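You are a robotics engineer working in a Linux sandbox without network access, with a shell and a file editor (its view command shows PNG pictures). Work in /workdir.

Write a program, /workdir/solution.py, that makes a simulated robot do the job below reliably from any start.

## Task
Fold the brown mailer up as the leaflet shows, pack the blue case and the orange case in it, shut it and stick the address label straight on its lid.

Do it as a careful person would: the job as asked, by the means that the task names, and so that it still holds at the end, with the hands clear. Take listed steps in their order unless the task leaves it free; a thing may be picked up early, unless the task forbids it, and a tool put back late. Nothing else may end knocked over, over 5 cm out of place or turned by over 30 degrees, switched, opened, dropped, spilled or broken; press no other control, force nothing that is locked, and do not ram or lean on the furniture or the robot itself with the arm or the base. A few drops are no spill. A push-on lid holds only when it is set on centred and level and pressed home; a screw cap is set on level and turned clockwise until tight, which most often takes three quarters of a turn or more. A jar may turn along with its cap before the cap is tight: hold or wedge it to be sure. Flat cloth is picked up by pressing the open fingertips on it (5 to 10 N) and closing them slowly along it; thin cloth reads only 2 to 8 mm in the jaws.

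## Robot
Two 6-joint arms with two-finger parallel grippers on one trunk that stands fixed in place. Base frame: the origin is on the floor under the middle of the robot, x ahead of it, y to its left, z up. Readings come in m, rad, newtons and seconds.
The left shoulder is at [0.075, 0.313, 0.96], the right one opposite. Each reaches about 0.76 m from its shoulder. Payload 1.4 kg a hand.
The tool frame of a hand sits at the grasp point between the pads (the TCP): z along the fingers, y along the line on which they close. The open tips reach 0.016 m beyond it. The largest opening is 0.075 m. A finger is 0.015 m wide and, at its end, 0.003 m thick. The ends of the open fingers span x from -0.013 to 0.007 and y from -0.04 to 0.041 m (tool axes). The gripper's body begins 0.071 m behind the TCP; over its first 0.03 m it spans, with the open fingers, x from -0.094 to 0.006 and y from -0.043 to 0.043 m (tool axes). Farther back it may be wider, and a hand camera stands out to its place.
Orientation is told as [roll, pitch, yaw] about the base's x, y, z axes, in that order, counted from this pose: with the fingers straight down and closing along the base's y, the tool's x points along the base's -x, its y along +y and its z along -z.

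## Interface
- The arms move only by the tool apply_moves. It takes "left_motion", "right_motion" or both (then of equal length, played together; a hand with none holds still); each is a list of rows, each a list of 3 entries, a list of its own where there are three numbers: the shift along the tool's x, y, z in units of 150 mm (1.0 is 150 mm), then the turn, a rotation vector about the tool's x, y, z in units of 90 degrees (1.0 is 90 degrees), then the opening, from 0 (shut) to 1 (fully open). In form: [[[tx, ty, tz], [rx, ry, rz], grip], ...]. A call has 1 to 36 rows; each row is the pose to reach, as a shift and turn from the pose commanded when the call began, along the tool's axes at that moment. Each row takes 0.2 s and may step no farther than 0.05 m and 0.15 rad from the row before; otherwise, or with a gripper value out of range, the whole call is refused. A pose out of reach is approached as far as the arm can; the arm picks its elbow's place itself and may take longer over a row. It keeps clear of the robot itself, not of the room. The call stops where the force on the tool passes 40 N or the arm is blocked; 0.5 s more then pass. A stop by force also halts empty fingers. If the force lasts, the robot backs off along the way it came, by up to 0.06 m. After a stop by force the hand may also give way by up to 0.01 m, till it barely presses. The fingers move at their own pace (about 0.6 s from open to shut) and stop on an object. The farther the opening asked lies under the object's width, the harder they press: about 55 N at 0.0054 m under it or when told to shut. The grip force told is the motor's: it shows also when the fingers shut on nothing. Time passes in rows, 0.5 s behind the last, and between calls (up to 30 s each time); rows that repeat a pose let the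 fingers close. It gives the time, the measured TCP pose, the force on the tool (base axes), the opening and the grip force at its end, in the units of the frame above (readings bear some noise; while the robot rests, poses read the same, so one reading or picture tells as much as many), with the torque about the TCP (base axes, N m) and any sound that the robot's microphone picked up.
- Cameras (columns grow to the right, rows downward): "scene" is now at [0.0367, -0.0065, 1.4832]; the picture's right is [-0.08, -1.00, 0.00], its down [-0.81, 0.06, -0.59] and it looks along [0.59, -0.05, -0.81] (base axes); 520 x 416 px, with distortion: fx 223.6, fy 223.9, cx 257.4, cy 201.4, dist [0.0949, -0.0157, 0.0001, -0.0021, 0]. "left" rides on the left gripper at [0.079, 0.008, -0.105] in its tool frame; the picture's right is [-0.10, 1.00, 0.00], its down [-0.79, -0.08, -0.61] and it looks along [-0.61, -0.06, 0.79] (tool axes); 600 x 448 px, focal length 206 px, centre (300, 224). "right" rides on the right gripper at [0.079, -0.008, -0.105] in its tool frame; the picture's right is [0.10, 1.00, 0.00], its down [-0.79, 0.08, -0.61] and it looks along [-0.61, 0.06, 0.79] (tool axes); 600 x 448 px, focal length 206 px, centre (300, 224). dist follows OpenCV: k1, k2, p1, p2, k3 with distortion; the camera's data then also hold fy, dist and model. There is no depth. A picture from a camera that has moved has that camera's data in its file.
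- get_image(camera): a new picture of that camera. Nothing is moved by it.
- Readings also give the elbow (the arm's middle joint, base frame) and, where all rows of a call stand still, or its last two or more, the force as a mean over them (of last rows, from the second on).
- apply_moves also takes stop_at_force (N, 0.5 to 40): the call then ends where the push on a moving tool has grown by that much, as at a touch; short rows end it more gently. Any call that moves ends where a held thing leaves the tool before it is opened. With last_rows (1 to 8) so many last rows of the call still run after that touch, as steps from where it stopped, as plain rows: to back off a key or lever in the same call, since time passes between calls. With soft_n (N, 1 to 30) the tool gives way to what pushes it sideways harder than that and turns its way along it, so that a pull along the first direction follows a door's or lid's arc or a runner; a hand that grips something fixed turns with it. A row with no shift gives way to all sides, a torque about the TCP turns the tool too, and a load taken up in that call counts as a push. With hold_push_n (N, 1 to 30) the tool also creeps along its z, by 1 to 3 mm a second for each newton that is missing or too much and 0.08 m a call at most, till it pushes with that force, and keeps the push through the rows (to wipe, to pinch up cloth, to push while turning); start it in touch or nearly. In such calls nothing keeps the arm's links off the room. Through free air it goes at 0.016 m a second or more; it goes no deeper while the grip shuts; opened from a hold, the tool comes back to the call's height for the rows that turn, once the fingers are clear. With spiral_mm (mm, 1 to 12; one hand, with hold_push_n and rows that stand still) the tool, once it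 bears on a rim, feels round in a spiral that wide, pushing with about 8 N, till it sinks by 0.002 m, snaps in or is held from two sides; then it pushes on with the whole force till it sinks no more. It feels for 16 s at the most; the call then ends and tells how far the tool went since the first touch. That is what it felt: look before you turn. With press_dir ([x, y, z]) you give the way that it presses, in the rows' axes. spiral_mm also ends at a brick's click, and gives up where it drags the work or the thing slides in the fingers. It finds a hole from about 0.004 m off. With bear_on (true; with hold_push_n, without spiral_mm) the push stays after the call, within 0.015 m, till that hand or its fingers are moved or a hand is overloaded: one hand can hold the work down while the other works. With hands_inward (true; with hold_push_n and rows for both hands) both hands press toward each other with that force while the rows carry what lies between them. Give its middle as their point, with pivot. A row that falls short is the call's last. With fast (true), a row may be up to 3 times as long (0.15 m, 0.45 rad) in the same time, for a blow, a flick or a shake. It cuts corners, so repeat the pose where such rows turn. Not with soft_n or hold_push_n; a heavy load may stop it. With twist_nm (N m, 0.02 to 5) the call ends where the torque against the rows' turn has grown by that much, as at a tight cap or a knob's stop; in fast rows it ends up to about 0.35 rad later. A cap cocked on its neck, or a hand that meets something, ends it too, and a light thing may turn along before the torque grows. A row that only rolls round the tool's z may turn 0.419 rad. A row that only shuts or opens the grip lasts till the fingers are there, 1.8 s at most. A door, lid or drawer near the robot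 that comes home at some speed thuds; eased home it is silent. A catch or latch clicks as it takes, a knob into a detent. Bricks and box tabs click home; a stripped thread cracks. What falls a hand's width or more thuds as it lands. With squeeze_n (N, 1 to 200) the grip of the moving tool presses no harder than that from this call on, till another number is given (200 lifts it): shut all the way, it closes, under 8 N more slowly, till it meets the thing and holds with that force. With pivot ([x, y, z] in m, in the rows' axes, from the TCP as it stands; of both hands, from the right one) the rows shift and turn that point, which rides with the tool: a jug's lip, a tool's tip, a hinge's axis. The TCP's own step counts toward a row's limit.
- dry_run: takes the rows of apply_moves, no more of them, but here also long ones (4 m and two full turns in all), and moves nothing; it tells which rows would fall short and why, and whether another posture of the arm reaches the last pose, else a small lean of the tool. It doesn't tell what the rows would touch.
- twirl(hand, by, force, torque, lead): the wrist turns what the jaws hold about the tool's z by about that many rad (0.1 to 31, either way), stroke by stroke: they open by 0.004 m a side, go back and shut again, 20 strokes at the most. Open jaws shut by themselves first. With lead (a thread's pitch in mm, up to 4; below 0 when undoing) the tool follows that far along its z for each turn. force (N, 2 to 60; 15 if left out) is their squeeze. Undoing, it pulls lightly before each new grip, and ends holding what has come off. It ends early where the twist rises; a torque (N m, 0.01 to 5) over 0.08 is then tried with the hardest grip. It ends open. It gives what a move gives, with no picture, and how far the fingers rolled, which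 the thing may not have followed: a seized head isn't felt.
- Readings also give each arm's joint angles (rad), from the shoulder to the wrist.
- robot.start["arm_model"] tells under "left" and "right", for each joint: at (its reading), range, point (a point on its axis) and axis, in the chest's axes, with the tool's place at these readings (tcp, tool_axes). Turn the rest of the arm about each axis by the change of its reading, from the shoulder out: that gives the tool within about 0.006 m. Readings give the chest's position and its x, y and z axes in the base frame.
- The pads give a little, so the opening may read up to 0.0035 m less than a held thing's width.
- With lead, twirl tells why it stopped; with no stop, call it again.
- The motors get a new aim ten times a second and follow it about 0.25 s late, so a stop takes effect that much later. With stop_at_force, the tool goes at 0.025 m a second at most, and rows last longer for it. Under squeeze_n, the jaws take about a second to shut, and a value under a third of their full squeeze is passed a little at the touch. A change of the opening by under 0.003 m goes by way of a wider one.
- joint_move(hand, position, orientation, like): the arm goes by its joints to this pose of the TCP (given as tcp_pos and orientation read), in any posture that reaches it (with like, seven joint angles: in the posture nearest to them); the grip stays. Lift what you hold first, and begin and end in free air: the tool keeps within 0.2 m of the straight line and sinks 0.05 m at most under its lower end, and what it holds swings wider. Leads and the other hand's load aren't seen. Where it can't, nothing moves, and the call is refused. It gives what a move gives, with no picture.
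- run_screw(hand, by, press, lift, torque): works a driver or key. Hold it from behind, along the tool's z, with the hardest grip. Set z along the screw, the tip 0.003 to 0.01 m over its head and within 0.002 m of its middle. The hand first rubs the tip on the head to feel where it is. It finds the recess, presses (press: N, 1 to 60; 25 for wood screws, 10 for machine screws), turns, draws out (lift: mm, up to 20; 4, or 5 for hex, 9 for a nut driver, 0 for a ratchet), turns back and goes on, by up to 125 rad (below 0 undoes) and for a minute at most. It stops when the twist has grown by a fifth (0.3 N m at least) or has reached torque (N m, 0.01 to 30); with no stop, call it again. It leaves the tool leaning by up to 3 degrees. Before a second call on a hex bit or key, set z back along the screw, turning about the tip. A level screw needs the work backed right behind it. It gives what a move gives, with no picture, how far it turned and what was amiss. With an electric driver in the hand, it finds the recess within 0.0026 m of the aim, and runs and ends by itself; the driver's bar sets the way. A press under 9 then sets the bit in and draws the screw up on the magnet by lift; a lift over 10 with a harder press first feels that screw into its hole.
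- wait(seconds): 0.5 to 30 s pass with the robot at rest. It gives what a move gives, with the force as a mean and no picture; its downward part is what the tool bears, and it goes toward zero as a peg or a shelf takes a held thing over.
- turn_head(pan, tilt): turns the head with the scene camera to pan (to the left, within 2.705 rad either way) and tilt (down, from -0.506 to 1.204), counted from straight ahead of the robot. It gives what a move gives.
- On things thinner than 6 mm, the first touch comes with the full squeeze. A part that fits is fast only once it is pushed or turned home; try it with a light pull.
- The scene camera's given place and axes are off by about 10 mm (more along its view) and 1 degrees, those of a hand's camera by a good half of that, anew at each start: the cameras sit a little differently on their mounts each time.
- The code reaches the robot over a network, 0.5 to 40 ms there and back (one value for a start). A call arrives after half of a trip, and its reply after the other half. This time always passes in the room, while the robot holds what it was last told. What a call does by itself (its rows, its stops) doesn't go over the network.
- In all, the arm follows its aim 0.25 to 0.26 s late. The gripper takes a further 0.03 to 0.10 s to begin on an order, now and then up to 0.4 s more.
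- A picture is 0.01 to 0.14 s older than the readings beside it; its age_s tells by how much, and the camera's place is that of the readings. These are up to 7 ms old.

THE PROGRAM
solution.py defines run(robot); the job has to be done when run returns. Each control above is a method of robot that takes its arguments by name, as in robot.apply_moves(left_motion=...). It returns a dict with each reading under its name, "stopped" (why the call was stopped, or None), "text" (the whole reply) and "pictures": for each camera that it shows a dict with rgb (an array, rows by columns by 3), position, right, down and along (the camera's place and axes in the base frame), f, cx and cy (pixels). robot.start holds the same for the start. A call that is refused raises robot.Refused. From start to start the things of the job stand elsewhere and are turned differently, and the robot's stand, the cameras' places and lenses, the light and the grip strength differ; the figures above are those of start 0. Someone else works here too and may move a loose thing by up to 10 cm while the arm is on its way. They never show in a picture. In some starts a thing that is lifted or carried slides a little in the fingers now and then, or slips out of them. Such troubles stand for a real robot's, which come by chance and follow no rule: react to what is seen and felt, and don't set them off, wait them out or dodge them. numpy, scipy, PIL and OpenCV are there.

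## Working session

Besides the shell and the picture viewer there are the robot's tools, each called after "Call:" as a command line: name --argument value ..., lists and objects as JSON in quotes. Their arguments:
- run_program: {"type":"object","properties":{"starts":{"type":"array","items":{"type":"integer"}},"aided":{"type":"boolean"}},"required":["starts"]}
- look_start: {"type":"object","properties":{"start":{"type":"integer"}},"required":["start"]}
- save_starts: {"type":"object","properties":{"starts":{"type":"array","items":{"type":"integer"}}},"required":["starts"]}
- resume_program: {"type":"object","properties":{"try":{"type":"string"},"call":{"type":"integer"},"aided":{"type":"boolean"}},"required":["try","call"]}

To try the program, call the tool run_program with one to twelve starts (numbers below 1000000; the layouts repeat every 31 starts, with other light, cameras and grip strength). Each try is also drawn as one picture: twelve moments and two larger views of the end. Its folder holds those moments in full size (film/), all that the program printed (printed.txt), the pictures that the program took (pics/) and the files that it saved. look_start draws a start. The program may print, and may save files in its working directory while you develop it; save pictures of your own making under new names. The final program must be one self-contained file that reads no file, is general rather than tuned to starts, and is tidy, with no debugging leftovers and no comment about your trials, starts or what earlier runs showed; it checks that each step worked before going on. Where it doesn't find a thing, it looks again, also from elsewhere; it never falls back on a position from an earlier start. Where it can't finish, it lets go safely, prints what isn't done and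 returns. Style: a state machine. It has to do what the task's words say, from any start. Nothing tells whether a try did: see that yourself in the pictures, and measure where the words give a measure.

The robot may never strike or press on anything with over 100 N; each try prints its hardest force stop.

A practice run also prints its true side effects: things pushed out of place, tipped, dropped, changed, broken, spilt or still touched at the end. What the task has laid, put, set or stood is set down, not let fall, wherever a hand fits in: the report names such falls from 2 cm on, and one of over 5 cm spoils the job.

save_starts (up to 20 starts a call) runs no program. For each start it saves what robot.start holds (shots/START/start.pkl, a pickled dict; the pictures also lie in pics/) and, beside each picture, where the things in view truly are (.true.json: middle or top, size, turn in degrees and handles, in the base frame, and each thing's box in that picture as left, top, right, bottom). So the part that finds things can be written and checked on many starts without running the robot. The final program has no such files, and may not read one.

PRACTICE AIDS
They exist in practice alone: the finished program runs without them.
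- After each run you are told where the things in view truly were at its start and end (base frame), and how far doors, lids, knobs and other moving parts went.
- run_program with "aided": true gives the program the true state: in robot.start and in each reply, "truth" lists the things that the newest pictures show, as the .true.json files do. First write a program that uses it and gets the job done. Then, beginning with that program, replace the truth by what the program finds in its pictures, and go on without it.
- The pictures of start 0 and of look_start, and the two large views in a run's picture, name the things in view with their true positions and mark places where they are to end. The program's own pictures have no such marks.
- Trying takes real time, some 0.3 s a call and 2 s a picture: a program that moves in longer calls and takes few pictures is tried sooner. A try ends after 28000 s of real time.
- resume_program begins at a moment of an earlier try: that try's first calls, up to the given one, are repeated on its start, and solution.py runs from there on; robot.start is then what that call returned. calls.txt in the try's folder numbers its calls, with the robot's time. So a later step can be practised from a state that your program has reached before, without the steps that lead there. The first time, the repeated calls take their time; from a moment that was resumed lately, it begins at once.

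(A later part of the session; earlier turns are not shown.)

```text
truly, at the start (base frame, m): brown mailer middle [0.488, -0.024, 0.741], turned 100.0 degrees; blue case middle [0.442, 0.272, 0.748], turned -165.0 degrees; brown mailer inside top [0.484, -0.025, 0.743], turned 100.0 degrees; orange case middle [0.355, 0.271, 0.748], turned 4.0 degrees; address label middle [0.501, -0.318, 0.815], turned -70.0 degrees; brown mailer tuck flap middle [0.268, -0.063, 0.741], turned to -0.0 degrees (shut 90.0, open 0.0); brown mailer lid middle [0.338, -0.051, 0.741], turned to -0.0 degrees (shut 90.0, open 0.0); brown mailer left lid wing middle [0.354, -0.141, 0.741], turned to 0.0 degrees (shut 90.0, open 0.0); brown mailer right lid wing middle [0.322, 0.04, 0.741], turned to 0.0 degrees (shut 90.0, open 0.0); brown mailer right back ear middle [0.396, 0.063, 0.741], turned to 0.0 degrees (shut 90.0, open 0.0); brown mailer back wall middle [0.412, -0.037, 0.741], turned to -0.0 degrees (shut 90.0, open 0.0); brown mailer left back ear middle [0.432, -0.137, 0.741], turned to 0.0 degrees (shut 90.0, open 0.0); brown mailer right inner wall middle [0.458, 0.145, 0.741], turned to -0.0 degrees (shut 90.0, open 0.0); brown mailer right wall top middle [0.463, 0.116, 0.741], turned to -0.0 degrees (shut 90.0, open 0.0); brown mailer right outer wall middle [0.469, 0.085, 0.741], turned to -0.0 degrees (shut 90.0, open 0.0); brown mailer left outer wall middle [0.508, -0.133, 0.741], turned to -0.0 degrees (shut 90.0, open 0.0)
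truly, at the end (base frame, m): brown mailer middle [0.456, 0.067, 0.741], turned -82.0 degrees; address label middle [0.461, 0.047, 0.796], turned -83.0 degrees; yellow lead middle [0.313, 0.512, 0.743]; green lead middle [0.397, 0.512, 0.743]; yellow plug middle [0.29, 0.638, 0.747], turned 5.0 degrees; yellow plug middle [0.336, 0.638, 0.747], turned 1.0 degrees; green plug middle [0.374, 0.638, 0.747], turned 178.0 degrees; green plug middle [0.42, 0.638, 0.747], turned 1.0 degrees; label feeder middle [0.546, -0.302, 0.777], turned -70.0 degrees; brown mailer left wall top middle [0.445, 0.146, 0.797], turned to 82.5 degrees (shut 90.0, open 0.0); brown mailer left front ear middle [0.414, 0.142, 0.77], turned to 89.8 degrees (shut 90.0, open 0.0); green knurled adaptor middle [0.46, -0.675, 0.767], turned -90.0 degrees; brown mailer left outer wall middle [0.445, 0.15, 0.769], turned to 89.5 degrees (shut 90.0, open 0.0); brown mailer left inner wall middle [0.446, 0.143, 0.771], turned to 96.7 degrees (shut 90.0, open 0.0); brown mailer lid middle [0.456, 0.067, 0.794], turned to 91.4 degrees (shut 90.0, open 0.0); brown mailer front wall middle [0.403, 0.06, 0.768], turned to 81.6 degrees (shut 90.0, open 0.0)
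truly, parts that move: brown mailer tuck flap turns from 90 (shut) to 0 (open) degrees: -0 at the start, -0 to 113.1 on the way, 87.9 at the end; brown mailer lid turns from 90 (shut) to 0 (open) degrees: -0 at the start, -3.2 to 91.4 on the way, 91.4 at the end; brown mailer left lid wing turns from 90 (shut) to 0 (open) degrees: 0 at the start, 0 to 172 on the way, 100.2 at the end; brown mailer right lid wing turns from 90 (shut) to 0 (open) degrees: 0 at the start, -0.1 to 172 on the way, 100.2 at the end; brown mailer right back ear turns from 90 (shut) to 0 (open) degrees: 0 at the start, -4.3 to 160.8 on the way, 89.3 at the end; brown mailer back wall turns from 90 (shut) to 0 (open) degrees: -0 at the start, -0 to 139.6 on the way, 91.4 at the end; brown mailer left back ear turns from 90 (shut) to 0 (open) degrees: 0 at the start, -5.2 to 159.3 on the way, 89.4 at the end; brown mailer right inner wall turns from 90 (shut) to 0 (open) degrees: -0 at the start, -0 to 110.6 on the way, 98.5 at the end

start 68: the program ran to its end; ended at 910 s after 499 calls; force stops 2, the hardest at 40 N; side effects: none; picture: runs/123_start68/film.png
truly, at the start (base frame, m): brown mailer middle [0.394, 0.131, 0.741], turned -153.0 degrees; blue case middle [0.527, 0.323, 0.748], turned -1.0 degrees; brown mailer inside top [0.396, 0.128, 0.743], turned -153.0 degrees; orange case middle [0.42, 0.329, 0.748], turned -82.0 degrees; address label middle [0.481, -0.253, 0.815], turned -62.0 degrees; brown mailer right back ear middle [0.339, 0.017, 0.741], turned to 0.0 degrees (shut 90.0, open 0.0); brown mailer right inner wall middle [0.242, 0.052, 0.741], turned to -0.0 degrees (shut 90.0, open 0.0); brown mailer right wall top middle [0.268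, 0.066, 0.741], turned to -0.0 degrees (shut 90.0, open 0.0); brown mailer right lid wing middle [0.383, -0.047, 0.741], turned to 0.0 degrees (shut 90.0, open 0.0); brown mailer front wall middle [0.359, 0.199, 0.741], turned to 0.0 degrees (shut 90.0, open 0.0); brown mailer right outer wall middle [0.296, 0.08, 0.741], turned to -0.0 degrees (shut 90.0, open 0.0); brown mailer left front ear middle [0.45, 0.245, 0.741], turned to -0.0 degrees (shut 90.0, open 0.0); brown mailer right front ear middle [0.27, 0.151, 0.741], turned to -0.0 degrees (shut 90.0, open 0.0); brown mailer back wall middle [0.43, 0.063, 0.741], turned to -0.0 degrees (shut 90.0, open 0.0); brown mailer lid middle [0.465, -0.004, 0.741], turned to -0.0 degrees (shut 90.0, open 0.0); brown mailer left outer wall middle [0.493, 0.182, 0.741], turned to -0.0 degrees (shut 90.0, open 0.0)
truly, at the end (base frame, m): address label middle [0.444, 0.071, 0.796], turned -86.0 degrees; yellow lead middle [0.263, 0.562, 0.743]; green lead middle [0.347, 0.562, 0.743]; green knurled adaptor middle [0.41, -0.625, 0.767], turned -90.0 degrees; brown mailer left wall top middle [0.437, 0.173, 0.797], turned to 81.1 degrees (shut 90.0, open 0.0); brown mailer left front ear middle [0.405, 0.171, 0.77], turned to 89.8 degrees (shut 90.0, open 0.0); yellow plug middle [0.286, 0.688, 0.747], turned 1.0 degrees; green plug middle [0.324, 0.688, 0.747], turned 178.0 degrees; brown mailer left outer wall middle [0.436, 0.177, 0.769], turned to 89.5 degrees (shut 90.0, open 0.0); green plug middle [0.37, 0.688, 0.747], turned 1.0 degrees; brown mailer left inner wall middle [0.437, 0.17, 0.771], turned to 98.0 degrees (shut 90.0, open 0.0); label feeder middle [0.524, -0.231, 0.777], turned -62.0 degrees; yellow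 knurled adaptor middle [0.53, -0.625, 0.767], turned -90.0 degrees; fittings board middle [0.5, -0.655, 0.748], turned -90.0 degrees; brown mailer lid middle [0.442, 0.093, 0.794], turned to 91.4 degrees (shut 90.0, open 0.0); brown mailer front wall middle [0.389, 0.09, 0.768], turned to 81.5 degrees (shut 90.0, open 0.0)
truly, parts that move: brown mailer right back ear turns from 90 (shut) to 0 (open) degrees: 0 at the start, -4.9 to 159.5 on the way, 89.4 at the end; brown mailer right inner wall turns from 90 (shut) to 0 (open) degrees: -0 at the start, -0 to 107.9 on the way, 98.9 at the end; brown mailer right wall top turns from 90 (shut) to 0 (open) degrees: -0 at the start, -0 to 86.2 on the way, 80.2 at the end; brown mailer right lid wing turns from 90 (shut) to 0 (open) degrees: 0 at the start, -0.1 to 172 on the way, 100.7 at the end; brown mailer front wall turns from 90 (shut) to 0 (open) degrees: 0 at the start, -4.9 to 86.9 on the way, 81.5 at the end; brown mailer right outer wall turns from 90 (shut) to 0 (open) degrees: -0 at the start, -1.6 to 91.5 on the way, 89.6 at the end; brown mailer left front ear turns from 90 (shut) to 0 (open) degrees: -0 at the start, -1.2 to 156.8 on the way, 89.8 at the end; brown mailer right front ear turns from 90 (shut) to 0 (open) degrees: -0 at the start, -0 to 160 on the way, 89.8 at the end

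start 69: the program ran to its end; ended at 822 s after 438 calls; force stops 0; side effects: none; picture: runs/123_start69/film.png
truly, at the start (base frame, m): brown mailer middle [0.357, 0.062, 0.741], turned -103.0 degrees; blue case middle [0.523, 0.387, 0.748], turned 136.0 degrees; brown mailer inside top [0.361, 0.061, 0.743], turned -103.0 degrees; orange case middle [0.364, 0.343, 0.748], turned -129.0 degrees; address label middle [0.464, -0.254, 0.815], turned -99.0 degrees; brown mailer right front ear middle [0.26, -0.019, 0.741], turned to -0.0 degrees (shut 90.0, open 0.0); brown mailer right outer wall middle [0.332, -0.046, 0.741], turned to -0.0 degrees (shut 90.0, open 0.0); brown mailer right wall top middle [0.324, -0.076, 0.741], turned to -0.0 degrees (shut 90.0, open 0.0); brown mailer right inner wall middle [0.318, -0.105, 0.741], turned to -0.0 degrees (shut 90.0, open 0.0); brown mailer left front ear middle [0.307, 0.178, 0.741], turned to -0.0 degrees (shut 90.0, open 0.0); brown mailer left wall top middle [0.39, 0.2, 0.741], turned to -0.0 degrees (shut 90.0, open 0.0); brown mailer left inner wall middle [0.396, 0.229, 0.741], turned to -0.0 degrees (shut 90.0, open 0.0); brown mailer left outer wall middle [0.382, 0.17, 0.741], turned to -0.0 degrees (shut 90.0, open 0.0); brown mailer front wall middle [0.282, 0.079, 0.741], turned to 0.0 degrees (shut 90.0, open 0.0); brown mailer right back ear middle [0.407, -0.054, 0.741], turned to 0.0 degrees (shut 90.0, open 0.0); brown mailer left back ear middle [0.454, 0.143, 0.741], turned to 0.0 degrees (shut 90.0, open 0.0)
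truly, at the end (base frame, m): brown mailer middle [0.457, 0.067, 0.741], turned -82.0 degrees; address label middle [0.461, 0.049, 0.796], turned -82.0 degrees; yellow lead middle [0.313, 0.562, 0.743]; green lead middle [0.397, 0.562, 0.743]; label feeder middle [0.511, -0.261, 0.777], turned -99.0 degrees; green knurled adaptor middle [0.46, -0.625, 0.767], turned -90.0 degrees; yellow plug middle [0.29, 0.688, 0.747], turned 5.0 degrees; yellow plug middle [0.336, 0.688, 0.747], turned 1.0 degrees; green plug middle [0.374, 0.688, 0.747], turned 178.0 degrees; brown mailer left wall top middle [0.446, 0.147, 0.797], turned to 82.6 degrees (shut 90.0, open 0.0); brown mailer left front ear middle [0.414, 0.142, 0.77], turned to 89.8 degrees (shut 90.0, open 0.0); green plug middle [0.42, 0.688, 0.747], turned 1.0 degrees; brown mailer left outer wall middle [0.445, 0.15, 0.769], turned to 89.5 degrees (shut 90.0, open 0.0); brown mailer left inner wall middle [0.446, 0.143, 0.771], turned to 96.6 degrees (shut 90.0, open 0.0); fittings board middle [0.55, -0.655, 0.748], turned -90.0 degrees; brown mailer lid middle [0.457, 0.067, 0.794], turned to 91.4 degrees (shut 90.0, open 0.0)
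truly, parts that move: brown mailer right front ear turns from 90 (shut) to 0 (open) degrees: -0 at the start, -0 to 160.3 on the way, 89.8 at the end; brown mailer right outer wall turns from 90 (shut) to 0 (open) degrees: -0 at the start, -1.6 to 91.1 on the way, 89.6 at the end; brown mailer right wall top turns from 90 (shut) to 0 (open) degrees: -0 at the start, -0.1 to 86.5 on the way, 79.6 at the end; brown mailer right inner wall turns from 90 (shut) to 0 (open) degrees: -0 at the start, -0 to 111.8 on the way, 99.5 at the end; brown mailer left front ear turns from 90 (shut) to 0 (open) degrees: -0 at the start, -1 to 156.3 on the way, 89.8 at the end; brown mailer left wall top turns from 90 (shut) to 0 (open) degrees: -0 at the start, -2.2 to 90.6 on the way, 82.6 at the end; brown mailer left inner wall turns from 90 (shut) to 0 (open) degrees: -0 at the start, -3.1 to 110.7 on the way, 96.6 at the end; brown mailer left outer wall turns from 90 (shut) to 0 (open) degrees: -0 at the start, -0 to 90.5 on the way, 89.5 at the end

start 70: the program ran to its end; ended at 896 s after 476 calls; force stops 0; side effects: none; picture: runs/123_start70/film.png
truly, at the start (base frame, m): brown mailer middle [0.374, 0.108, 0.741], turned -141.0 degrees; blue case middle [0.39, 0.335, 0.748], turned -32.0 degrees; brown mailer inside top [0.376, 0.105, 0.743], turned -141.0 degrees; orange case middle [0.56, 0.272, 0.748], turned -86.0 degrees; address label middle [0.348, -0.263, 0.815], turned -53.0 degrees; brown mailer right inner wall middle [0.24, 0.0, 0.741], turned to -0.0 degrees (shut 90.0, open 0.0); brown mailer right wall top middle [0.264, 0.019, 0.741], turned to -0.0 degrees (shut 90.0, open 0.0); brown mailer right outer wall middle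 [0.288, 0.038, 0.741], turned to -0.0 degrees (shut 90.0, open 0.0); brown mailer right back ear middle [0.343, -0.014, 0.741], turned to 0.0 degrees (shut 90.0, open 0.0); brown mailer right front ear middle [0.248, 0.103, 0.741], turned to -0.0 degrees (shut 90.0, open 0.0); brown mailer right lid wing middle [0.399, -0.068, 0.741], turned to 0.0 degrees (shut 90.0, open 0.0); brown mailer back wall middle [0.422, 0.048, 0.741], turned to -0.0 degrees (shut 90.0, open 0.0); brown mailer front wall middle [0.325, 0.168, 0.741], turned to 0.0 degrees (shut 90.0, open 0.0); brown mailer left front ear middle [0.405, 0.231, 0.741], turned to -0.0 degrees (shut 90.0, open 0.0); brown mailer lid middle [0.47, -0.01, 0.741], turned to -0.0 degrees (shut 90.0, open 0.0); label feeder middle [0.386, -0.234, 0.777], turned -53.0 degrees
truly, at the end (base frame, m): address label middle [0.348, -0.263, 0.815], turned -53.0 degrees; yellow lead middle [0.313, 0.562, 0.743]; green lead middle [0.397, 0.562, 0.743]; label feeder middle [0.386, -0.234, 0.777], turned -53.0 degrees; green knurled adaptor middle [0.46, -0.625, 0.767], turned -90.0 degrees; brown mailer left wall top middle [0.423, 0.146, 0.797], turned to 81.6 degrees (shut 90.0, open 0.0); yellow plug middle [0.29, 0.688, 0.747], turned 5.0 degrees; yellow plug middle [0.336, 0.688, 0.747], turned 1.0 degrees; green plug middle [0.374, 0.688, 0.747], turned 178.0 degrees; brown mailer left outer wall middle [0.422, 0.149, 0.769], turned to 89.5 degrees (shut 90.0, open 0.0); brown mailer left inner wall middle [0.424, 0.142, 0.771], turned to 97.6 degrees (shut 90.0, open 0.0); green plug middle [0.42, 0.688, 0.747], turned 1.0 degrees; fittings board middle [0.55, -0.655, 0.748], turned -90.0 degrees; brown mailer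 lid middle [0.442, 0.068, 0.794], turned to 91.4 degrees (shut 90.0, open 0.0); brown mailer front wall middle [0.39, 0.055, 0.768], turned to 81.5 degrees (shut 90.0, open 0.0); brown mailer tuck flap middle [0.396, 0.056, 0.768], turned to 87.9 degrees (shut 90.0, open 0.0)
truly, parts that move: brown mailer right inner wall turns from 90 (shut) to 0 (open) degrees: -0 at the start, -0 to 111 on the way, 99.1 at the end; brown mailer right wall top turns from 90 (shut) to 0 (open) degrees: -0 at the start, -0 to 86.8 on the way, 80 at the end; brown mailer right outer wall turns from 90 (shut) to 0 (open) degrees: -0 at the start, -1.6 to 91.6 on the way, 89.6 at the end; brown mailer right back ear turns from 90 (shut) to 0 (open) degrees: 0 at the start, -4.5 to 162.2 on the way, 89.4 at the end; brown mailer right front ear turns from 90 (shut) to 0 (open) degrees: -0 at the start, -0 to 151.1 on the way, 89.8 at the end; brown mailer right lid wing turns from 90 (shut) to 0 (open) degrees: 0 at the start, 0 to 172 on the way, 100.8 at the end; brown mailer back wall turns from 90 (shut) to 0 (open) degrees: -0 at the start, -0 to 139.6 on the way, 91.4 at the end; brown mailer front wall turns from 90 (shut) to 0 (open) degrees: 0 at the start, -2.2 to 86.8 on the way, 81.5 at the end
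Stopped, as the right hand doesn't hold the label. Not done: label.

start 71: the program ran to its end; ended at 885 s after 466 calls; force stops 0; side effects: none; picture: runs/123_start71/film.png
truly, at the start (base frame, m): brown mailer middle [0.457, 0.098, 0.741], turned 145.0 degrees; blue case middle [0.371, 0.362, 0.748], turned 110.0 degrees; brown mailer inside top [0.455, 0.095, 0.743], turned 145.0 degrees; orange case middle [0.615, 0.362, 0.748], turned -58.0 degrees; address label middle [0.435, -0.241, 0.815], turned -66.0 degrees; brown mailer right lid wing middle [0.294, 0.026, 0.741], turned to 0.0 degrees (shut 90.0, open 0.0); brown mailer right inner wall middle [0.317, 0.197, 0.741], turned to -0.0 degrees (shut 90.0, open 0.0); brown mailer tuck flap middle [0.328, -0.085, 0.741], turned to -0.0 degrees (shut 90.0, open 0.0); brown mailer lid middle [0.37, -0.026, 0.741], turned to -0.0 degrees (shut 90.0, open 0.0); brown mailer right wall top middle [0.341, 0.18, 0.741], turned to -0.0 degrees (shut 90.0, open 0.0); brown mailer right back ear middle [0.331, 0.095, 0.741], turned to 0.0 degrees (shut 90.0, open 0.0); brown mailer right outer wall middle [0.367, 0.162, 0.741], turned to -0.0 degrees (shut 90.0, open 0.0); brown mailer right front ear middle [0.418, 0.219, 0.741], turned to -0.0 degrees (shut 90.0, open 0.0); brown mailer back wall middle [0.413, 0.035, 0.741], turned to -0.0 degrees (shut 90.0, open 0.0); brown mailer left lid wing middle [0.445, -0.079, 0.741], turned to 0.0 degrees (shut 90.0, open 0.0); brown mailer left back ear middle [0.497, -0.022, 0.741], turned to 0.0 degrees (shut 90.0, open 0.0)
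truly, at the end (base frame, m): brown mailer middle [0.448, 0.086, 0.741], turned -83.0 degrees; address label middle [0.453, 0.061, 0.796], turned -82.0 degrees; yellow lead middle [0.313, 0.562, 0.743]; green lead middle [0.397, 0.562, 0.743]; label feeder middle [0.478, -0.222, 0.777], turned -66.0 degrees; green knurled adaptor middle [0.46, -0.625, 0.767], turned -90.0 degrees; brown mailer left wall top middle [0.438, 0.165, 0.797], turned to 81.0 degrees (shut 90.0, open 0.0); brown mailer left front ear middle [0.406, 0.161, 0.77], turned to 89.8 degrees (shut 90.0, open 0.0); yellow plug middle [0.29, 0.688, 0.747], turned 5.0 degrees; yellow plug middle [0.336, 0.688, 0.747], turned 1.0 degrees; brown mailer left outer wall middle [0.437, 0.168, 0.769], turned to 89.5 degrees (shut 90.0, open 0.0); brown mailer left inner wall middle [0.438, 0.161, 0.771], turned to 98.1 degrees (shut 90.0, open 0.0); green plug middle [0.374, 0.688, 0.747], turned 177.0 degrees; green plug middle [0.42, 0.688, 0.747], turned 1.0 degrees; yellow knurled adaptor middle [0.58, -0.625, 0.767], turned -90.0 degrees; brown mailer lid middle [0.448, 0.086, 0.794], turned to 91.4 degrees (shut 90.0, open 0.0)
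truly, parts that move: brown mailer right lid wing turns from 90 (shut) to 0 (open) degrees: 0 at the start, -0.1 to 172 on the way, 100.3 at the end; brown mailer right inner wall turns from 90 (shut) to 0 (open) degrees: -0 at the start, -0.1 to 111.9 on the way, 99.8 at the end; brown mailer tuck flap turns from 90 (shut) to 0 (open) degrees: -0 at the start, -0 to 116.9 on the way, 87.9 at the end; brown mailer lid turns from 90 (shut) to 0 (open) degrees: -0 at the start, -2.3 to 91.4 on the way, 91.4 at the end; brown mailer right wall top turns from 90 (shut) to 0 (open) degrees: -0 at the start, -0.1 to 87 on the way, 79.4 at the end; brown mailer right back ear turns from 90 (shut) to 0 (open) degrees: 0 at the start, -5.1 to 153.8 on the way, 89.4 at the end; brown mailer right outer wall turns from 90 (shut) to 0 (open) degrees: -0 at the start, -1.9 to 91.2 on the way, 89.6 at the end; brown mailer right front ear turns from 90 (shut) to 0 (open) degrees: -0 at the start, -0.6 to 156.8 on the way, 89.8 at the end

start 72: the program ran to its end; ended at 985 s after 516 calls; force stops 0; side effects: none; picture: runs/123_start72/film.png
truly, at the start (base frame, m): brown mailer middle [0.409, 0.022, 0.741], turned 121.0 degrees; blue case middle [0.261, 0.353, 0.748], turned 8.0 degrees; brown mailer inside top [0.405, 0.02, 0.743], turned 121.0 degrees; orange case middle [0.491, 0.355, 0.748], turned 94.0 degrees; address label middle [0.358, -0.253, 0.815], turned -71.0 degrees; brown mailer lid middle [0.278, -0.056, 0.741], turned to -0.0 degrees (shut 90.0, open 0.0); brown mailer tuck flap middle [0.217, -0.093, 0.741], turned to -0.0 degrees (shut 90.0, open 0.0); brown mailer right inner wall middle [0.32, 0.169, 0.741], turned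 to -0.0 degrees (shut 90.0, open 0.0); brown mailer left lid wing middle [0.325, -0.135, 0.741], turned to 0.0 degrees (shut 90.0, open 0.0); brown mailer back wall middle [0.343, -0.018, 0.741], turned to -0.0 degrees (shut 90.0, open 0.0); brown mailer right lid wing middle [0.231, 0.022, 0.741], turned to 0.0 degrees (shut 90.0, open 0.0); brown mailer right wall top middle [0.336, 0.144, 0.741], turned to -0.0 degrees (shut 90.0, open 0.0); brown mailer left back ear middle [0.396, -0.104, 0.741], turned to 0.0 degrees (shut 90.0, open 0.0); brown mailer right outer wall middle [0.352, 0.117, 0.741], turned to -0.0 degrees (shut 90.0, open 0.0); brown mailer right back ear middle [0.292, 0.07, 0.741], turned to 0.0 degrees (shut 90.0, open 0.0); brown mailer right front ear middle [0.422, 0.148, 0.741], turned to -0.0 degrees (shut 90.0, open 0.0)
truly, at the end (base frame, m): brown mailer middle [0.47, 0.059, 0.741], turned -81.0 degrees; address label middle [0.478, 0.04, 0.796], turned -79.0 degrees; green lead middle [0.347, 0.562, 0.743]; yellow lead middle [0.263, 0.562, 0.743]; label feeder middle [0.404, -0.238, 0.777], turned -71.0 degrees; green knurled adaptor middle [0.41, -0.625, 0.767], turned -90.0 degrees; yellow plug middle [0.286, 0.688, 0.747], turned 1.0 degrees; green plug middle [0.324, 0.688, 0.747], turned 178.0 degrees; green plug middle [0.37, 0.688, 0.747], turned 1.0 degrees; brown mailer left wall top middle [0.458, 0.139, 0.797], turned to 80.0 degrees (shut 90.0, open 0.0); brown mailer left front ear middle [0.426, 0.133, 0.771], turned to 89.9 degrees (shut 90.0, open 0.0); yellow knurled adaptor middle [0.53, -0.625, 0.767], turned -90.0 degrees; brown mailer left outer wall middle [0.457, 0.142, 0.769], turned to 89.6 degrees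 (shut 90.0, open 0.0); brown mailer left inner wall middle [0.459, 0.135, 0.771], turned to 99.1 degrees (shut 90.0, open 0.0); fittings board middle [0.5, -0.655, 0.748], turned -90.0 degrees; brown mailer lid middle [0.47, 0.059, 0.794], turned to 91.4 degrees (shut 90.0, open 0.0)
truly, parts that move: brown mailer lid turns from 90 (shut) to 0 (open) degrees: -0 at the start, -3.3 to 91.4 on the way, 91.4 at the end; brown mailer tuck flap turns from 90 (shut) to 0 (open) degrees: -0 at the start, -0 to 115.8 on the way, 87.9 at the end; brown mailer right inner wall turns from 90 (shut) to 0 (open) degrees: -0 at the start, -0 to 110.7 on the way, 104.1 at the end; brown mailer left lid wing turns from 90 (shut) to 0 (open) degrees: 0 at the start, 0 to 172 on the way, 100.4 at the end; brown mailer back wall turns from 90 (shut) to 0 (open) degrees: -0 at the start, -0 to 139.8 on the way, 91.4 at the end; brown mailer right lid wing turns from 90 (shut) to 0 (open) degrees: 0 at the start, -0.1 to 172 on the way, 100.4 at the end; brown mailer right wall top turns from 90 (shut) to 0 (open) degrees: -0 at the start, -0 to 82.9 on the way, 74.9 at the end; brown mailer left back ear turns from 90 (shut) to 0 (open) degrees: 0 at the start, -5.2 to 156.4 on the way, 89.4 at the end
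```

```bash
cd /workdir && ./trb 123; grep -n "STATE take_label" runs/123_start70/log.txt | cut -c1-100; awk '/STATE take_label/{f=1} f' runs/123_start70/log.txt | cut -c1-260 | head -40
```

```text
== 61:  926 DONE back 91 flap 88 front 81 lbe 89 lfe 90 li 99 lo 90 lt 80 lw 100 lid 91 rbe 89 rfe 90 ri 104 ro 90 rt 75 rw 100  label [18.6  6.6 55. ] turn 0.000 tilt 3 [0.794, 0.798]
 561 "the tab of the right side didnt click home" [seat_side
== 62:  823 DONE back 91 flap 88 front 82 lbe 89 lfe 90 li 98 lo 90 lt 81 lw 100 lid 91 rbe 89 rfe 90 ri 99 ro 90 rt 80 rw 100  label [20.5  2.2 55. ] turn 0.000 tilt 3 [0.794, 0.798]
== 63:  841 DONE back 91 flap 88 front 82 lbe 89 lfe 90 li 98 lo 90 lt 82 lw 100 lid 91 rbe 89 rfe 90 ri 100 ro 90 rt 79 rw 101  label [19.2 -9.1 55. ] turn -2.000 tilt 3 [0.794, 0.798]
== 64:  834 DONE back 91 flap 88 front 82 lbe 89 lfe 90 li 97 lo 90 lt 82 lw 100 lid 91 rbe 89 rfe 90 ri 99 ro 90 rt 80 rw 100  label [20.3  5.6 55. ] turn -1.000 tilt 3 [0.794, 0.798]
 750 Slippedwhat the right hand held has slipped out [take_label, 
== 65:  889 DONE back 91 flap 88 front 81 lbe 89 lfe 90 li 100 lo 90 lt 79 lw 100 lid 91 rbe 89 rfe 90 ri 99 ro 90 rt 80 rw 100  label [18.6  3.8 55. ] turn 0.000 tilt 3 [0.794, 0.798]
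 585 Slippedwhat the left hand held has slipped out [pack, pack_case, go, 
 601 Slippedwhat the left hand held has slipped out [pack, pack_case, go, 
== 66:  824 DONE back 91 flap 88 front 82 lbe 89 lfe 90 li 99 lo 90 lt 80 lw 100 lid 91 rbe 89 rfe 90 ri 98 ro 90 rt 81 rw 100  label [19.2  2.7 55. ] turn 0.000 tilt 3 [0.794, 0.798]
== 67:  882 DONE back 91 flap 88 front 82 lbe 89 lfe 90 li 97 lo 90 lt 82 lw 100 lid 91 rbe 89 rfe 90 ri 98 ro 90 rt 81 rw 100  label [20.5  2.2 55. ] turn -1.000 tilt 3 [0.794, 0.798]
== 68:  910 DONE back 91 flap 88 front 82 lbe 89 lfe 90 li 98 lo 90 lt 81 lw 100 lid 91 rbe 89 rfe 90 ri 99 ro 90 rt 80 rw 101  label [22.1  0.5 55. ] turn 0.000 tilt 3 [0.794, 0.798]
 216 a move was stopped: stopped in row 2 right hand: the force on the tool passed its limit at 40 N the readings are from after t
 259 a move was stopped: stopped in row 2 right hand: the force on the tool passed its limit at 40 N the readings are from after t
 857 a move was stopped: out of reach [stick_label, park, go, 
== 69:  822 DONE back 91 flap 88 front 82 lbe 89 lfe 90 li 97 lo 90 lt 83 lw 100 lid 91 rbe 89 rfe 90 ri 100 ro 90 rt 80 rw 100  label [18.4  1.5 55. ] turn 0.000 tilt 3 [0.794, 0.798]
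== 70:  896 GAVE UP  896 DONE back 91 flap 88 front 82 lbe 89 lfe 90 li 98 lo 90 lt 82 lw 98 lid 91 rbe 89 rfe 90 ri 99 ro 90 rt 80 rw 101  
 773 "the right hand doesnt hold the label" [stick_label, sight_label
 813 "the right hand doesnt hold the label" [stick_label, sight_label
 847 "the right hand doesnt hold the label" [stick_label, sight_label
 882 "the right hand doesnt hold the label" [stick_label, sight_label
== 71:  885 DONE back 91 flap 88 front 81 lbe 89 lfe 90 li 98 lo 90 lt 81 lw 100 lid 91 rbe 89 rfe 90 ri 100 ro 90 rt 79 rw 100  label [25.4  1.9 55. ] turn 1.000 tilt 3 [0.794, 0.798]
== 72:  985 DONE back 91 flap 88 front 81 lbe 89 lfe 90 li 99 lo 90 lt 80 lw 100 lid 91 rbe 89 rfe 90 ri 104 ro 90 rt 75 rw 100  label [20.   4.9 55. ] turn 2.000 tilt 3 [0.794, 0.798]
 179 Slippedwhat the left hand held has slipped out [clear_cases, move_case, go, 
 206 Slippedwhat the left hand held has slipped out [clear_cases, move_case, 
 597 "the tab of the right side didnt click home" [seat_side
 686 Movedthe orange case has been moved [pack, pack_case, take_case, check_case
 899 Slippedwhat the right hand held has slipped out [take_label, 
387: 753 STATE take_label #406 at <x 445 y 70 yaw -77 plate 0 front 82 z 0 roll 0 pitch 0 back 91 li
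407: 788 STATE take_label #423 at <x 441 y 67 yaw -77 plate 0 front 82 z 0 roll 0 pitch 0 back 91 li
431: 827 STATE take_label #444 at <x 441 y 68 yaw -77 plate 0 front 82 z 0 roll 0 pitch 0 back 91 li
451: 861 STATE take_label #461 at <x 441 y 69 yaw -77 plate 0 front 82 z 0 roll 0 pitch 0 back 91 li
 753 STATE take_label #406 at <x 445 y 70 yaw -77 plate 0 front 82 z 0 roll 0 pitch 0 back 91 lid 90 flap 90> back 91 flap 88 front 82 lbe 89 lfe 90 li 98 lo 90 lt 82 lw 98 lid 91 rbe 89 rfe 90 ri 99 ro 90 rt 80 rw 101 cpu 75
 753 label filled 0.29 0.92 <x 352 y -259 z 75 yaw -53> n44/0.76 sd 0.8 0.7 1.7
 753 label hold (0, -1) 52 room 2
 757 label <x 352 y -259 z 75 yaw -53> <x 344 y -261 z 75 yaw -53> n50/0.96 sd 1.0 0.9 1.5
 757 belief-truth  brow 3 2 -0.8 addr 4 4 -0.4
 758   .take_label r(311 -194 79) lag(2 1 3) g37.2  | m 2 -3 -0 1d
 759   .shut r(310 -188 90) lag(2 3 4) g22.1  | m 2 -3 -0 1d
 761   .shut r(309 -187 91) lag(1 4 5) g0.1  | m 2 -3 -0 1d
 764   .take_label r(306 -181 155) lag(2 2 5) g0.1  | m 2 -3 -0 1d
 764 STATE stick_label #413 at <x 445 y 70 yaw -77 plate 0 front 82 z 0 roll 0 pitch 0 back 91 lid 90 flap 90> back 91 flap 88 front 82 lbe 89 lfe 90 li 98 lo 90 lt 82 lw 98 lid 91 rbe 89 rfe 90 ri 99 ro 90 rt 80 rw 101 cpu 75
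 764   fit n428/0.93 m 2 -3 -0 1d
 768 peer room 30
 773   fit n113/0.74 m -0 1 -0 1d
 773 held label <x 453 y 56 z 98 yaw -77 pitch -30> <x 428 y 31 z 98 yaw -101 pitch -30> n0/0.00 sd 3.0 3.0 3.0 4.0 4.0 {'name': 'address label', 'centre': [0.348, -0.263, 0.815], 'size': [0.05, 0.07, 0.0], 'yaw': -53.0, 'tilt': 0, 'foot_top_z': [0.815, 0.816]
 773 TROUBLE Trouble("the right hand doesn't hold the label") [('stick_label', 2606), ('sight_label', 2599)] back 91 flap 88 front 82 lbe 89 lfe 90 li 98 lo 90 lt 82 lw 98 lid 91 rbe 89 rfe 90 ri 99 ro 90 rt 80 rw 101
 773 STATE review_label #417 at <x 441 y 67 yaw -77 plate 0 front 82 z 0 roll 0 pitch 0 back 91 lid 90 flap 90> back 91 flap 88 front 82 lbe 89 lfe 90 li 98 lo 90 lt 82 lw 98 lid 91 rbe 89 rfe 90 ri 99 ro 90 rt 80 rw 101 cpu 76
 775   .withdraw l(-70 34 194) lag(1 0 -5) g75.0  | m -0 1 -0 1d
 781   .ease r(15 -12 112) lag(1 0 2) g0.1  | m -0 1 -0 1d
 782   .lift_off r(16 -11 153) lag(2 1 3) g0.1  | m -0 1 -0 1d
 788 label filled 0.29 0.92 <x 352 y -259 z 75 yaw -54> n41/0.71 sd 0.8 0.8 1.8
 788 STATE take_label #423 at <x 441 y 67 yaw -77 plate 0 front 82 z 0 roll 0 pitch 0 back 91 lid 90 flap 90> back 91 flap 88 front 82 lbe 89 lfe 90 li 98 lo 90 lt 82 lw 98 lid 91 rbe 89 rfe 90 ri 99 ro 90 rt 80 rw 101 cpu 76
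 788 label filled 0.29 0.92 <x 352 y -259 z 75 yaw -54> n41/0.71 sd 0.8 0.8 1.8
 788 label hold (0, -1) 52 room 2
 792 label <x 352 y -259 z 75 yaw -54> <x 344 y -261 z 75 yaw -53> n49/0.96 sd 1.0 0.9 1.6
 792 belief-truth  brow -1 -1 -0.8 addr 4 4 -0.9
 793   .take_label r(309 -191 79) lag(2 -0 3) g37.9  | m -0 1 -0 1d
 795   .shut r(309 -183 91) lag(3 3 6) g14.3  | m -0 1 -0 1d
 796   .shut r(309 -183 91) lag(3 3 6) g0.1  | m -0 1 -0 1d
 797   .shut r(309 -183 91) lag(3 3 6) g0.1  | m -0 1 -0 1d
 798   .shut r(309 -183 91) lag(3 3 6) g0.1  | m -0 1 -0 1d
 800   .shut r(309 -183 91) lag(3 3 6) g0.1  | m -0 1 -0 1d
 801   .shut r(309 -183 91) lag(3 3 6) g0.1  | m -0 1 -0 1d
 805   .take_label r(303 -176 155) lag(2 3 5) g0.1  | m -0 1 -0 1d
 805 STATE stick_label #434 at <x 441 y 67 yaw -77 plate 0 front 82 z 0 roll 0 pitch 0 back 91 lid 90 flap 90> back 91 flap 88 front 82 lbe 89 lfe 90 li 98 lo 90 lt 82 lw 98 lid 91 rbe 89 rfe 90 ri 99 ro 90 rt 80 rw 101 cpu 77
 805   fit n428/0.94 m 2 -3 -0 1d
 808 peer room 30
 813   fit n112/0.78 m 0 1 -0 1d
 813 held label <x 453 y 56 z 98 yaw -77 pitch -30> <x 428 y 31 z 98 yaw -101 pitch -30> n0/0.00 sd 3.0 3.0 3.0 4.0 4.0 {'name': 'address label', 'centre': [0.348, -0.263, 0.815], 'size': [0.05, 0.07, 0.0], 'yaw': -53.0, 'tilt': 0, 'foot_top_z': [0.815, 0.816]
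 813 TROUBLE Trouble("the right hand doesn't hold the label") [('stick_label', 2606), ('sight_label', 2599)] back 91 flap 88 front 82 lbe 89 lfe 90 li 98 lo 90 lt 82 lw 98 lid 91 rbe 89 rfe 90 ri 99 ro 90 rt 80 rw 101
 813 STATE review_label #438 at <x 441 y 68 yaw -77 plate 0 front 82 z 0 roll 0 pitch 0 back 91 lid 90 flap 90> back 91 flap 88 front 82 lbe 89 lfe 90 li 98 lo 90 lt 82 lw 98 lid 91 rbe 89 rfe 90 ri 99 ro 90 rt 80 rw 101 cpu 77
```

```bash
cd /workdir && cat src/h_layout.py && grep -n "label_way" -A16 src/g_poses.py | head -60
```

```text
# ---------------------------------------------------------------- choosing where on the table each piece of work is done

WALLS_UP = {"front": 88, "back": 75}
BOXED = side_done("left") | side_done("right") | {"front": 82}
WINGS_IN = {"left wing": 95, "right wing": 95}
SHUT = BOXED | WINGS_IN | {"back": 91, "lid": 90, "flap": 90}
LABEL_X, LABEL_PINCH = 16, -16
WING_DRIFT = 12  # folding the wings pushes the box back
BLANK_MIDDLE = np.array([0.0, 40.0])


def scoop_scenes(m, before):
    for r, tilt in ((123, 10), (124, 42), (98, 62)):
        yield m, {"left": end_way(m, 0, r, tilt, 0.3, above=-1)}


def handover_scenes(m, before):
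    way = front_way(hanging(m).but(front=4), FRONT_GRASP).but(grip=0.9)
    yield hanging(m), {"left": lifted_way(hanging(m)), "right": way}
    yield hanging(m), {"left": lifted_way(hanging(m)).back(0.05, 0.6), "right": way.back(0.06)}
    for t in (0.3, 0.6):
        yield before.toward(m, t).but({name: angle * t for name, angle in HANG.items()}, propped=1), {}


def held_up(m):
    """A scene with the mailer in the right hand."""
    return m, {"right": front_way(m, FRONT_GRASP)}


def raising_scenes(m, before):
    for plate, front in ((20, 8), (50, 3), (84, 2)):
        yield held_up(m.but(plate=plate, front=front))
    yield held_up(before.toward(m, 0.6).but(pitch=-25, roll=6, propped=1))


def creasing_scenes(m, before):
    for plate in (84, 115, 150):
        yield held_up(m.but(plate=plate))
    for t in (0.25, 0.5, 0.75):
        yield held_up(spun(before, m, t).but(plate=80, z=0.008))


def left_scenes(m, before):
    yield from side_scenes(m, "left")
    yield held_up(m.but(front=8, plate=36))
    for t in (0.3, 0.6, 0.8, 1):
        yield held_up(swung_back(before, m, t))


def right_scenes(m, before):
    yield from side_scenes(m, "right")
    yield before.toward(m, 0.5).but(WALLS_UP | side_done("left"), z=0.012), {}


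def side_scenes(m, hand):
    m = m.but(WALLS_UP | (side_done("left") if hand == "right" else {}))
    holder = front_way(m, FRONT_GRASP) if hand == "left" else side_grip(m, "left")
    yield m, {OTHER[hand]: holder.but(push=-14 * EZ), hand: side_way(m, hand, 0, 0, 60, r=78, above=20)}
    for outer, rolled, tilt, grip in ((8, 0, 60, 0), (50, 0, 42, 0), (92, 30, 5, 0), (92, 95, 0, 0.8), (92, 180, 0, 0.2)):
        yield m.but(side_folds(hand, outer, rolled)), {hand: side_way(m, hand, outer, rolled, tilt, grip=grip)}


def closing_scenes(m, before):
    m = m.but(BOXED)
    for hand, x in (("left", -25), ("right", 25), ("right", BENDING_X)):
        yield m, {hand: flap_grip(m.but(flap=10), hand, x, 25, 0.8).back(0.05)}
        yield m, {hand: flap_grip(m.but(lid=-3, flap=28), hand, x, 20)}
    yield m, {"right": flap_grip(m.but(lid=-20, flap=116), "right", BENDING_X, 87)}
    yield m, {"left": flap_press(m.but(flap=60), 5, 1, off=25)}
    yield m, {"left": flap_span(m.but(lid=78, flap=112), 50, 0.32), "right": lid_press(m.but(lid=84))}
    for x in (-30, 30):
        yield m, {"left": case_grip(Case(x=m.at(x, 0, 0)[0], y=m.at(x, 0, 0)[1], yaw=m["yaw"]), 0.7)}
    yield m, {"left": wipe_way(m, LABEL_X, 24, 58)}


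def labelling_scenes(m, hold):
    for y, z, rise in ((-38, 75, 25), (-6, 62, 25), (0, 120, 30)):
        yield m, {"right": label_way(m, hold, (LABEL_X, LABEL_PINCH + y, z), 0.16, rise)}


# For each piece of work: where the mailer best lies for it (x, y, yaw), and some moments of it and of the way there.
STATIONS = {
    "scoop": ((0.43, 0.08, -70), scoop_scenes),
    "handover": ((0.42, 0.07, -65), handover_scenes),
    "raising": ((0.425, 0.08, -66), raising_scenes),
    "creasing": ((0.385, 0.153, -150), creasing_scenes),
    "left": ((0.432, 0.05, -78), left_scenes),
    "right": ((0.44, 0.12, -85), right_scenes),
    "closing": ((0.41, 0.06, -78), closing_scenes)}


def rim_points(thing, step=0.02):
    slabs = thing.slabs()
    corners = [outline @ R.T + t for R, t, outline, _ in slabs]
    return np.vstack(corners + [carried(slabs, *rim_of(thing, step)[:2])])


BLANK_RIM = rim_points(Mailer(), 0.03) - [0, 0, TABLE]


def blank_between(a, b, t):
    """The flat blank part of the way between two places, turning about its middle."""
    return a.placed(BLANK_MIDDLE, a.at(*BLANK_MIDDLE, 0) * (1 - t) + b.at(*BLANK_MIDDLE, 0) * t, a["yaw"] + (b["yaw"] - a["yaw"]) * t)


def strokes_between(a, b):
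    """The places at which the strokes end that slide the blank from one place to another."""
    n = max(abs(b["yaw"] - a["yaw"]) / 52, np.linalg.norm(b.at(*BLANK_MIDDLE, 0) - a.at(*BLANK_MIDDLE, 0)) / 0.17)
    return [blank_between(a, b, k / np.ceil(n)) for k in range(1, int(np.ceil(n)) + 1)] if n > 0.02 else []


def swept(places):
    """The blank's rim all along its way through some places."""
    steps = [blank_between(a, b, t) for a, b in zip(places, places[1:]) for t in (0.2, 0.4, 0.6, 0.8, 1)]
    return [BLANK_RIM @ m.R.T + m.middle for m in steps]


class Layout(Cell):
    """The robot with a plan of its table."""

    def __init__(self, robot):
        super().__init__(robot)
        self.stations = {}
        self.label_hold = self.label_rise = None

    def scenes(self, name, m):
        names = list(STATIONS)
        yield from STATIONS[name][1](m, self.stations.get(names[names.index(name) - 1]))
        if name == "closing":
            yield from labelling_scenes(m.but(SHUT), self.label_hold)

    def choose_label_hold(self, boxes):
        """A way to pinch the label that has room at the feeder, and also over a box in one of some places."""
        space = self.space("right", but=("mailer", "other arm", "feeder", *CASES))
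        options = [(1e-4 * abs(swing) + 1e-4 * abs(rise - 25) + 0.001 * (camera < 0), ((swing, camera), rise))
                   for swing in range(-30, 51, 10) for camera in (1, -1) for rise in (15, 25, 35, 45, 52)]

        def gaps(option):
            hold, rise = option
            for point in ((0, -62, 13), (0, -24, 1), (0, -10, 75)):
                way = label_way(self.label, hold, point, 0.5, rise)
                yield min(space.gap(way, ["joints"]), 0.1 * self["right"].joint_margin(way))
            yield 0.1 * max(min(self["right"].joint_margin(ways["right"]) for _, ways in labelling_scenes(m, hold)) for m in boxes)

        (self.label_hold, self.label_rise), room = best_of(options, gaps, 0.02)
        note("label hold", self.label_hold, self.label_rise, "room %.0f" % (room * 1000))  #DEV

    def scene_gaps(self, scenes, but=()):
        """The room that the mailer and the arms have in some scenes: to other things, to the joints' stops and on the table."""
        things = self.obstacles(but)
        for m, ways in scenes:
            for hand, way in ways.items():
                margin = self[hand].joint_margin(way)
                yield min(0.008 + 0.085 * margin, 0.4 * margin)
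                gaps = Space(self[hand], things).gaps(way)
                yield min(gaps[name] for name in things)
                yield from (min(gaps[name] + 0.013, 3 * gaps[name]) for name in ("trunk", "shoulder"))
                if way.push[2] < -5:
                    asked = Way(*chain(hand, self[hand].aims(way))[:2], 0)
                    yield Space(self[hand], {}).gaps(asked)["trunk"] + 0.015
                if way.tip[2] < TABLE + 0.012 and hand == "left":
                    yield way.tip[0] - self.bench.edge
            rim = rim_points(m, 0.04)
            yield min(thing.distance(rim).min() for thing in things.values())
            yield min(m.at(x, -FLOOR_Y, 0)[0] for x in (-FLOOR_X, FLOOR_X)) - self.bench.edge + 0.025 + m.middle[2] - TABLE + m["plate"]

    def station_room(self, name, m):
        return min(self.scene_gaps(self.scenes(name, Mailer(x=m["x"], y=m["y"], yaw=m["yaw"])), CASES))

    def choose_station(self, name, but=()):
        x, y, yaw = STATIONS[name][0]
        options = [(0.06 * np.hypot(dx, 0.6 * dy) + 1.5e-4 * abs(turn), Mailer(x=x + dx, y=y + dy, yaw=yaw + turn))
                   for dx in np.arange(-0.075, 0.08, 0.015) for dy in np.arange(-0.125, 0.13, 0.025) for turn in range(-35, 22, 7)]
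        self.stations[name], room = best_of(options, lambda m: self.scene_gaps(self.scenes(name, m), but), 0.025)
        note("station", name, self.stations[name], "room %.0f" % (room * 1000))  #DEV

    def slide_path(self, but=()):
        """The places through which the blank slides to the first station in few strokes and clear of everything."""
        start, goal, things = self.mailer, self.stations["scoop"], self.obstacles(but).values()
        options, short = [], wrap(goal["yaw"] - start["yaw"], 360)
        for turn in (short, short - 360 * np.sign(short)) if abs(short) > 120 else (short,):
            end = goal.but(yaw=start["yaw"] + turn)
            stops = [[]] + [[start.placed(BLANK_MIDDLE, (x, y), start["yaw"] + turn * t) for t in shares]
                            for x in np.arange(0.37, 0.55, 0.035) for y in np.arange(-0.04, 0.22, 0.035) for shares in ((0.2,), (0.5,), (0, 1))]
            for places in ([start, *between, end] for between in stops):
                path = [start] + [m for a, b in zip(places, places[1:]) for m in strokes_between(a, b)]
                length = sum(np.linalg.norm(b.at(*BLANK_MIDDLE, 0) - a.at(*BLANK_MIDDLE, 0)) for a, b in zip(path, path[1:]))
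                options.append((0.003 * len(path) + 0.02 * length, path))

        def gaps(path):
            yield min(m.at(*BLANK_MIDDLE, 0)[0] for m in path[1:] or path) - self.bench.edge - 0.05
            for k, rim in enumerate(swept(path)):
                yield min(thing.distance(rim).min() for thing in things) + (0.008 if k == 0 else 0)

        path, room = best_of(options, gaps, 0.02)
        note("slide path", *path[1:], "room %.0f" % (room * 1000))  #DEV
        return path

    def work_balls(self):
        """Balls that fill what the mailer and the hands will sweep near the table."""
        parts = [np.c_[rim, np.zeros(len(rim))] for rim in swept(self.slide_path(but=CASES))]
        parts.append([*self.stations["left"].at(-195, 55, 0), 0.07])  # the left hand's body at the back ear
        for name, station in self.stations.items():
            for m, ways in self.scenes(name, station):
                rim = rim_points(m)
                parts += [np.c_[rim, np.zeros(len(rim))]] + [arm_balls(hand, way) for hand, way in ways.items()]
        balls = np.vstack(parts)
        return balls[balls[:, 2] - balls[:, 3] < TABLE + 0.05]

    def case_room(self, name, case, mailer, forward=PACKING_LEAN):
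        """The room that the left hand has for taking up a case with some lean."""
        space = self.space("left", mailer, but=(name, "other arm"))
        ways = [case_grip(case, 0.9, forward).but(EZ * up) for up in (0, 0.05)]
        flat = [panel for panel, (R, t) in space.frames.items() if R[2, 2] > 0.99 and t[2] < TABLE + 0.004]
        return min(min(space.gap(way, ["table", "joints"] + flat), 0.12 * self["left"].joint_margin(way)) for way in ways)

    def parking_place(self, name, balls, forward):
        """A place for a case that is out of the way, and from which it can be packed later."""
        case, box, rim = self.cases[name], self.stations["closing"].but(BOXED), rim_points(self.mailer)
        others = self.obstacles([name]).values()
        options = [(0.01 * np.hypot(x - case["x"], y - case["y"]) + 3e-5 * abs(yaw + 90), Case(x=x, y=y, yaw=yaw))
                   for x in np.arange(self.bench.edge + 0.04, 0.68, 0.015) for y in np.arange(0.1, 0.56, 0.015)
                   for yaw in (-150, -120, -90, -60, -35)]

        def gaps(place):
            yield (place.distance(balls[:, :3]) - balls[:, 3]).min()
            yield place.distance(rim).min()
            corners = rim_points(place)
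            yield min(thing.distance(corners - EZ * 0.006).min() for thing in others) + 0.005
            yield corners[:, 0].min() - self.bench.edge + 0.015
            yield self.case_room(name, place, box) + 0.008
            yield self.case_room(name, place, self.mailer, forward) + 0.008

        place, room = best_of(options, gaps, 0.025)
        note("parking", name, place, "room %.0f" % (room * 1000))  #DEV
        return place, room
151:def label_way(thing, hold, point, grip, rise=25, down=0):
152-    """The right hand as it holds the label (swing, camera's side), at a point in the label's own frame or in the box's."""
153-    swing, camera = hold
154-    return at_tip(thing.at(*point), thing.R @ heading(-90, rise, swing * camera, camera), grip, push=-EZ * down)
155-
156-
157-def wipe_way(m, x, y, z, down=0):
158-    return at_tip(m.at(x, y, z), m.R @ aim(lean(30, 160), -EX), push=-EZ * down)
```

```bash
cd /workdir && grep -n "class Label" -B2 -A40 src/c_model.py; grep -n "def find_label" -A32 src/f_cell.py; grep -h "label hold" runs/119_*/log.txt runs/123_*/log.txt | awk '{print $4,$5,$6,$7,$8}' | sort | uniq -c | sort -rn | head -30; ls runs/123_start70/pics | tail -22
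```

```text
96-
97-
98:class Label(Block):
99-    SIZE = np.array([0.05, 0.07, 0.0004])
100-
101-
102-class Mailer(Thing):
103-    """The blank with its folds. Its x runs to its right side, its y to the lid. "plate" lifts the floor off the back wall.
104-    With "propped", its height is such that its lowest corner touches the table."""
105-
106-    def __init__(self, **state):
107-        super().__init__(**state)
108-        if self["propped"]:
109-            self.middle[2] += TABLE + CARD / 2 - min((outline @ R[2] + t[2]).min() for R, t, outline, _ in self.slabs())
110-            del self.frames
111-
112-    @cached_property
113-    def frames(self):
114-        """For each panel the turn and shift that take it from the flat blank to its place in the room."""
115-        frames = {None: (self.R, self.middle)}
116-        for name, (parent, point, axis, _) in PANELS.items():
117-            R, t = frames[parent]
118-            angle = self[name] + (self["plate"] if name in ("floor", "back") else 0)
119-            turn = rot(axis * angle * DEG)
120-            frames[name] = R @ turn, t + R @ (point - turn @ point)
121-        del frames[None]
122-        return frames
123-
124-    def slabs(self):
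125-        return [(R, t, PANELS[name][3], CARD) for name, (R, t) in self.frames.items()]
126-
127-    def on(self, panel, x, y, z=1.5):
128-        """Where a point of the flat blank is now, and the axes of its panel."""
129-        R, t = self.frames[panel]
130-        return R @ [x, y, z] / 1000 + t, R
131-
132-
133-def polygon_distance(points, outline):
134-    """Distance of plane points from a polygon, below zero inside it."""
135-    a, d = outline[None, :, :2], (np.roll(outline, -1, 0) - outline)[None, :, :2]
136-    w = points[:, None, :2] - a
137-    t = np.clip(np.sum(w * d, 2) / np.sum(d * d, 2), 0, 1)
138-    distance = np.linalg.norm(w - t[..., None] * d, axis=2).min(1)
135:    def find_label(self, view):
136-        """The white label on the dark feeder, from which it stands out toward the robot."""
137-        feeder, filled = search(view, Feeder(x=0.5, y=-0.3), view.evidence("dark"), range(0, 90, 10),
138-                                (self.bench.edge + 0.07, 0.78), (-0.5, 0.1), height=0.05)
139-        rough, bright = search(view, Label(x=feeder["x"], y=feeder["y"], z=0.075), view.evidence("bright"), range(-175, 0, 10),
140-                               (feeder["x"] - 0.07, feeder["x"]), (feeder["y"] - 0.06, feeder["y"] + 0.06), height=0.075, step=0.003)
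141-        fit = Fit(rough, [view], {"x": 0.004, "y": 0.004, "yaw": 6}, "bright")
142-        note("label filled %.2f %.2f" % (filled, bright), fit)  #DEV
143-        if filled < 0.05 or bright < 0.25 or fit.share < 0.5:
144-            raise Trouble("the label isn't to be seen")
145-        self.set_label(fit.thing)
146-
147-    def set_label(self, label):
148-        x, y, _ = label.at(0, 48, 0)
149-        self.label, self.feeder = label, Feeder(x=x, y=y, yaw=label["yaw"])
150-
151-    def survey(self, view):
152-        """Find the cases, the label with its feeder and the rest of what stands on the table."""
153-        for name in CASES:
154-            self.cases[name] = self.find_case(name, view) or self.cases.get(name)
155-        self.bench = Bench(view, [])
156-        self.find_label(view)
157-        things = [thing for thing in (self.mailer, self.feeder, self.label, *self.cases.values()) if thing]
158-        self.bench = Bench(view, things)
159-
160-    # ------------------------------------------------------------ learning where the hands and cameras truly are
161-
162-    def sighting_poses(self, hand, count):
163-        """Postures as different as can be from which a hand's camera sees much of the blank."""
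164-        space, random = self.space(hand, other=PARK[OTHER[hand]]), np.random.default_rng(1)
165-        rim, poses = carried(self.mailer.slabs(), *rim_of(self.mailer, 0.03)[:2]), []
166-        for _ in range(6000):
167-            tip = self.mailer.at(0, 40, 0) + random.uniform([-0.17, -0.12, 0.07], [0.12, 0.3, 0.17]) * [1, SIDE[hand], 1]
     10 (0, 1) 25 room 20
      6 (0, 1) 35 room 20
      4 (0, -1) 52 room 2
      4 (-10, 1) 35 room 20
      3 (-20, 1) 52 room 9
      3 (-10, -1) 52 room 3
      2 (20, -1) 25 room 20
      2 (0, 1) 52 room 20
      2 (0, -1) 52 room 12
      2 (-10, 1) 52 room 2
      2 (-10, 1) 25 room 20
      1 (20, -1) 45 room 20
      1 (0, -1) 52 room 7
      1 (0, -1) 52 room 6
      1 (0, -1) 45 room 3
      1 (0, -1) 45 room 20
      1 (0, -1) 25 room 20
      1 (0, -1) 25 room 18
      1 (-20, 1) 45 room 20
      1 (-10, 1) 45 room 19
      1 (-10, -1) 52 room 12
472_left.json
472_left.png
478_scene.json
478_scene.png
479_scene.json
479_scene.png
481_right.json
481_right.png
486_scene.json
486_scene.png
489_left.json
489_left.png
495_scene.json
495_scene.png
496_scene.json
496_scene.png
498_right.json
498_right.png
503_scene.json
503_scene.png
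506_left.json
506_left.png
```

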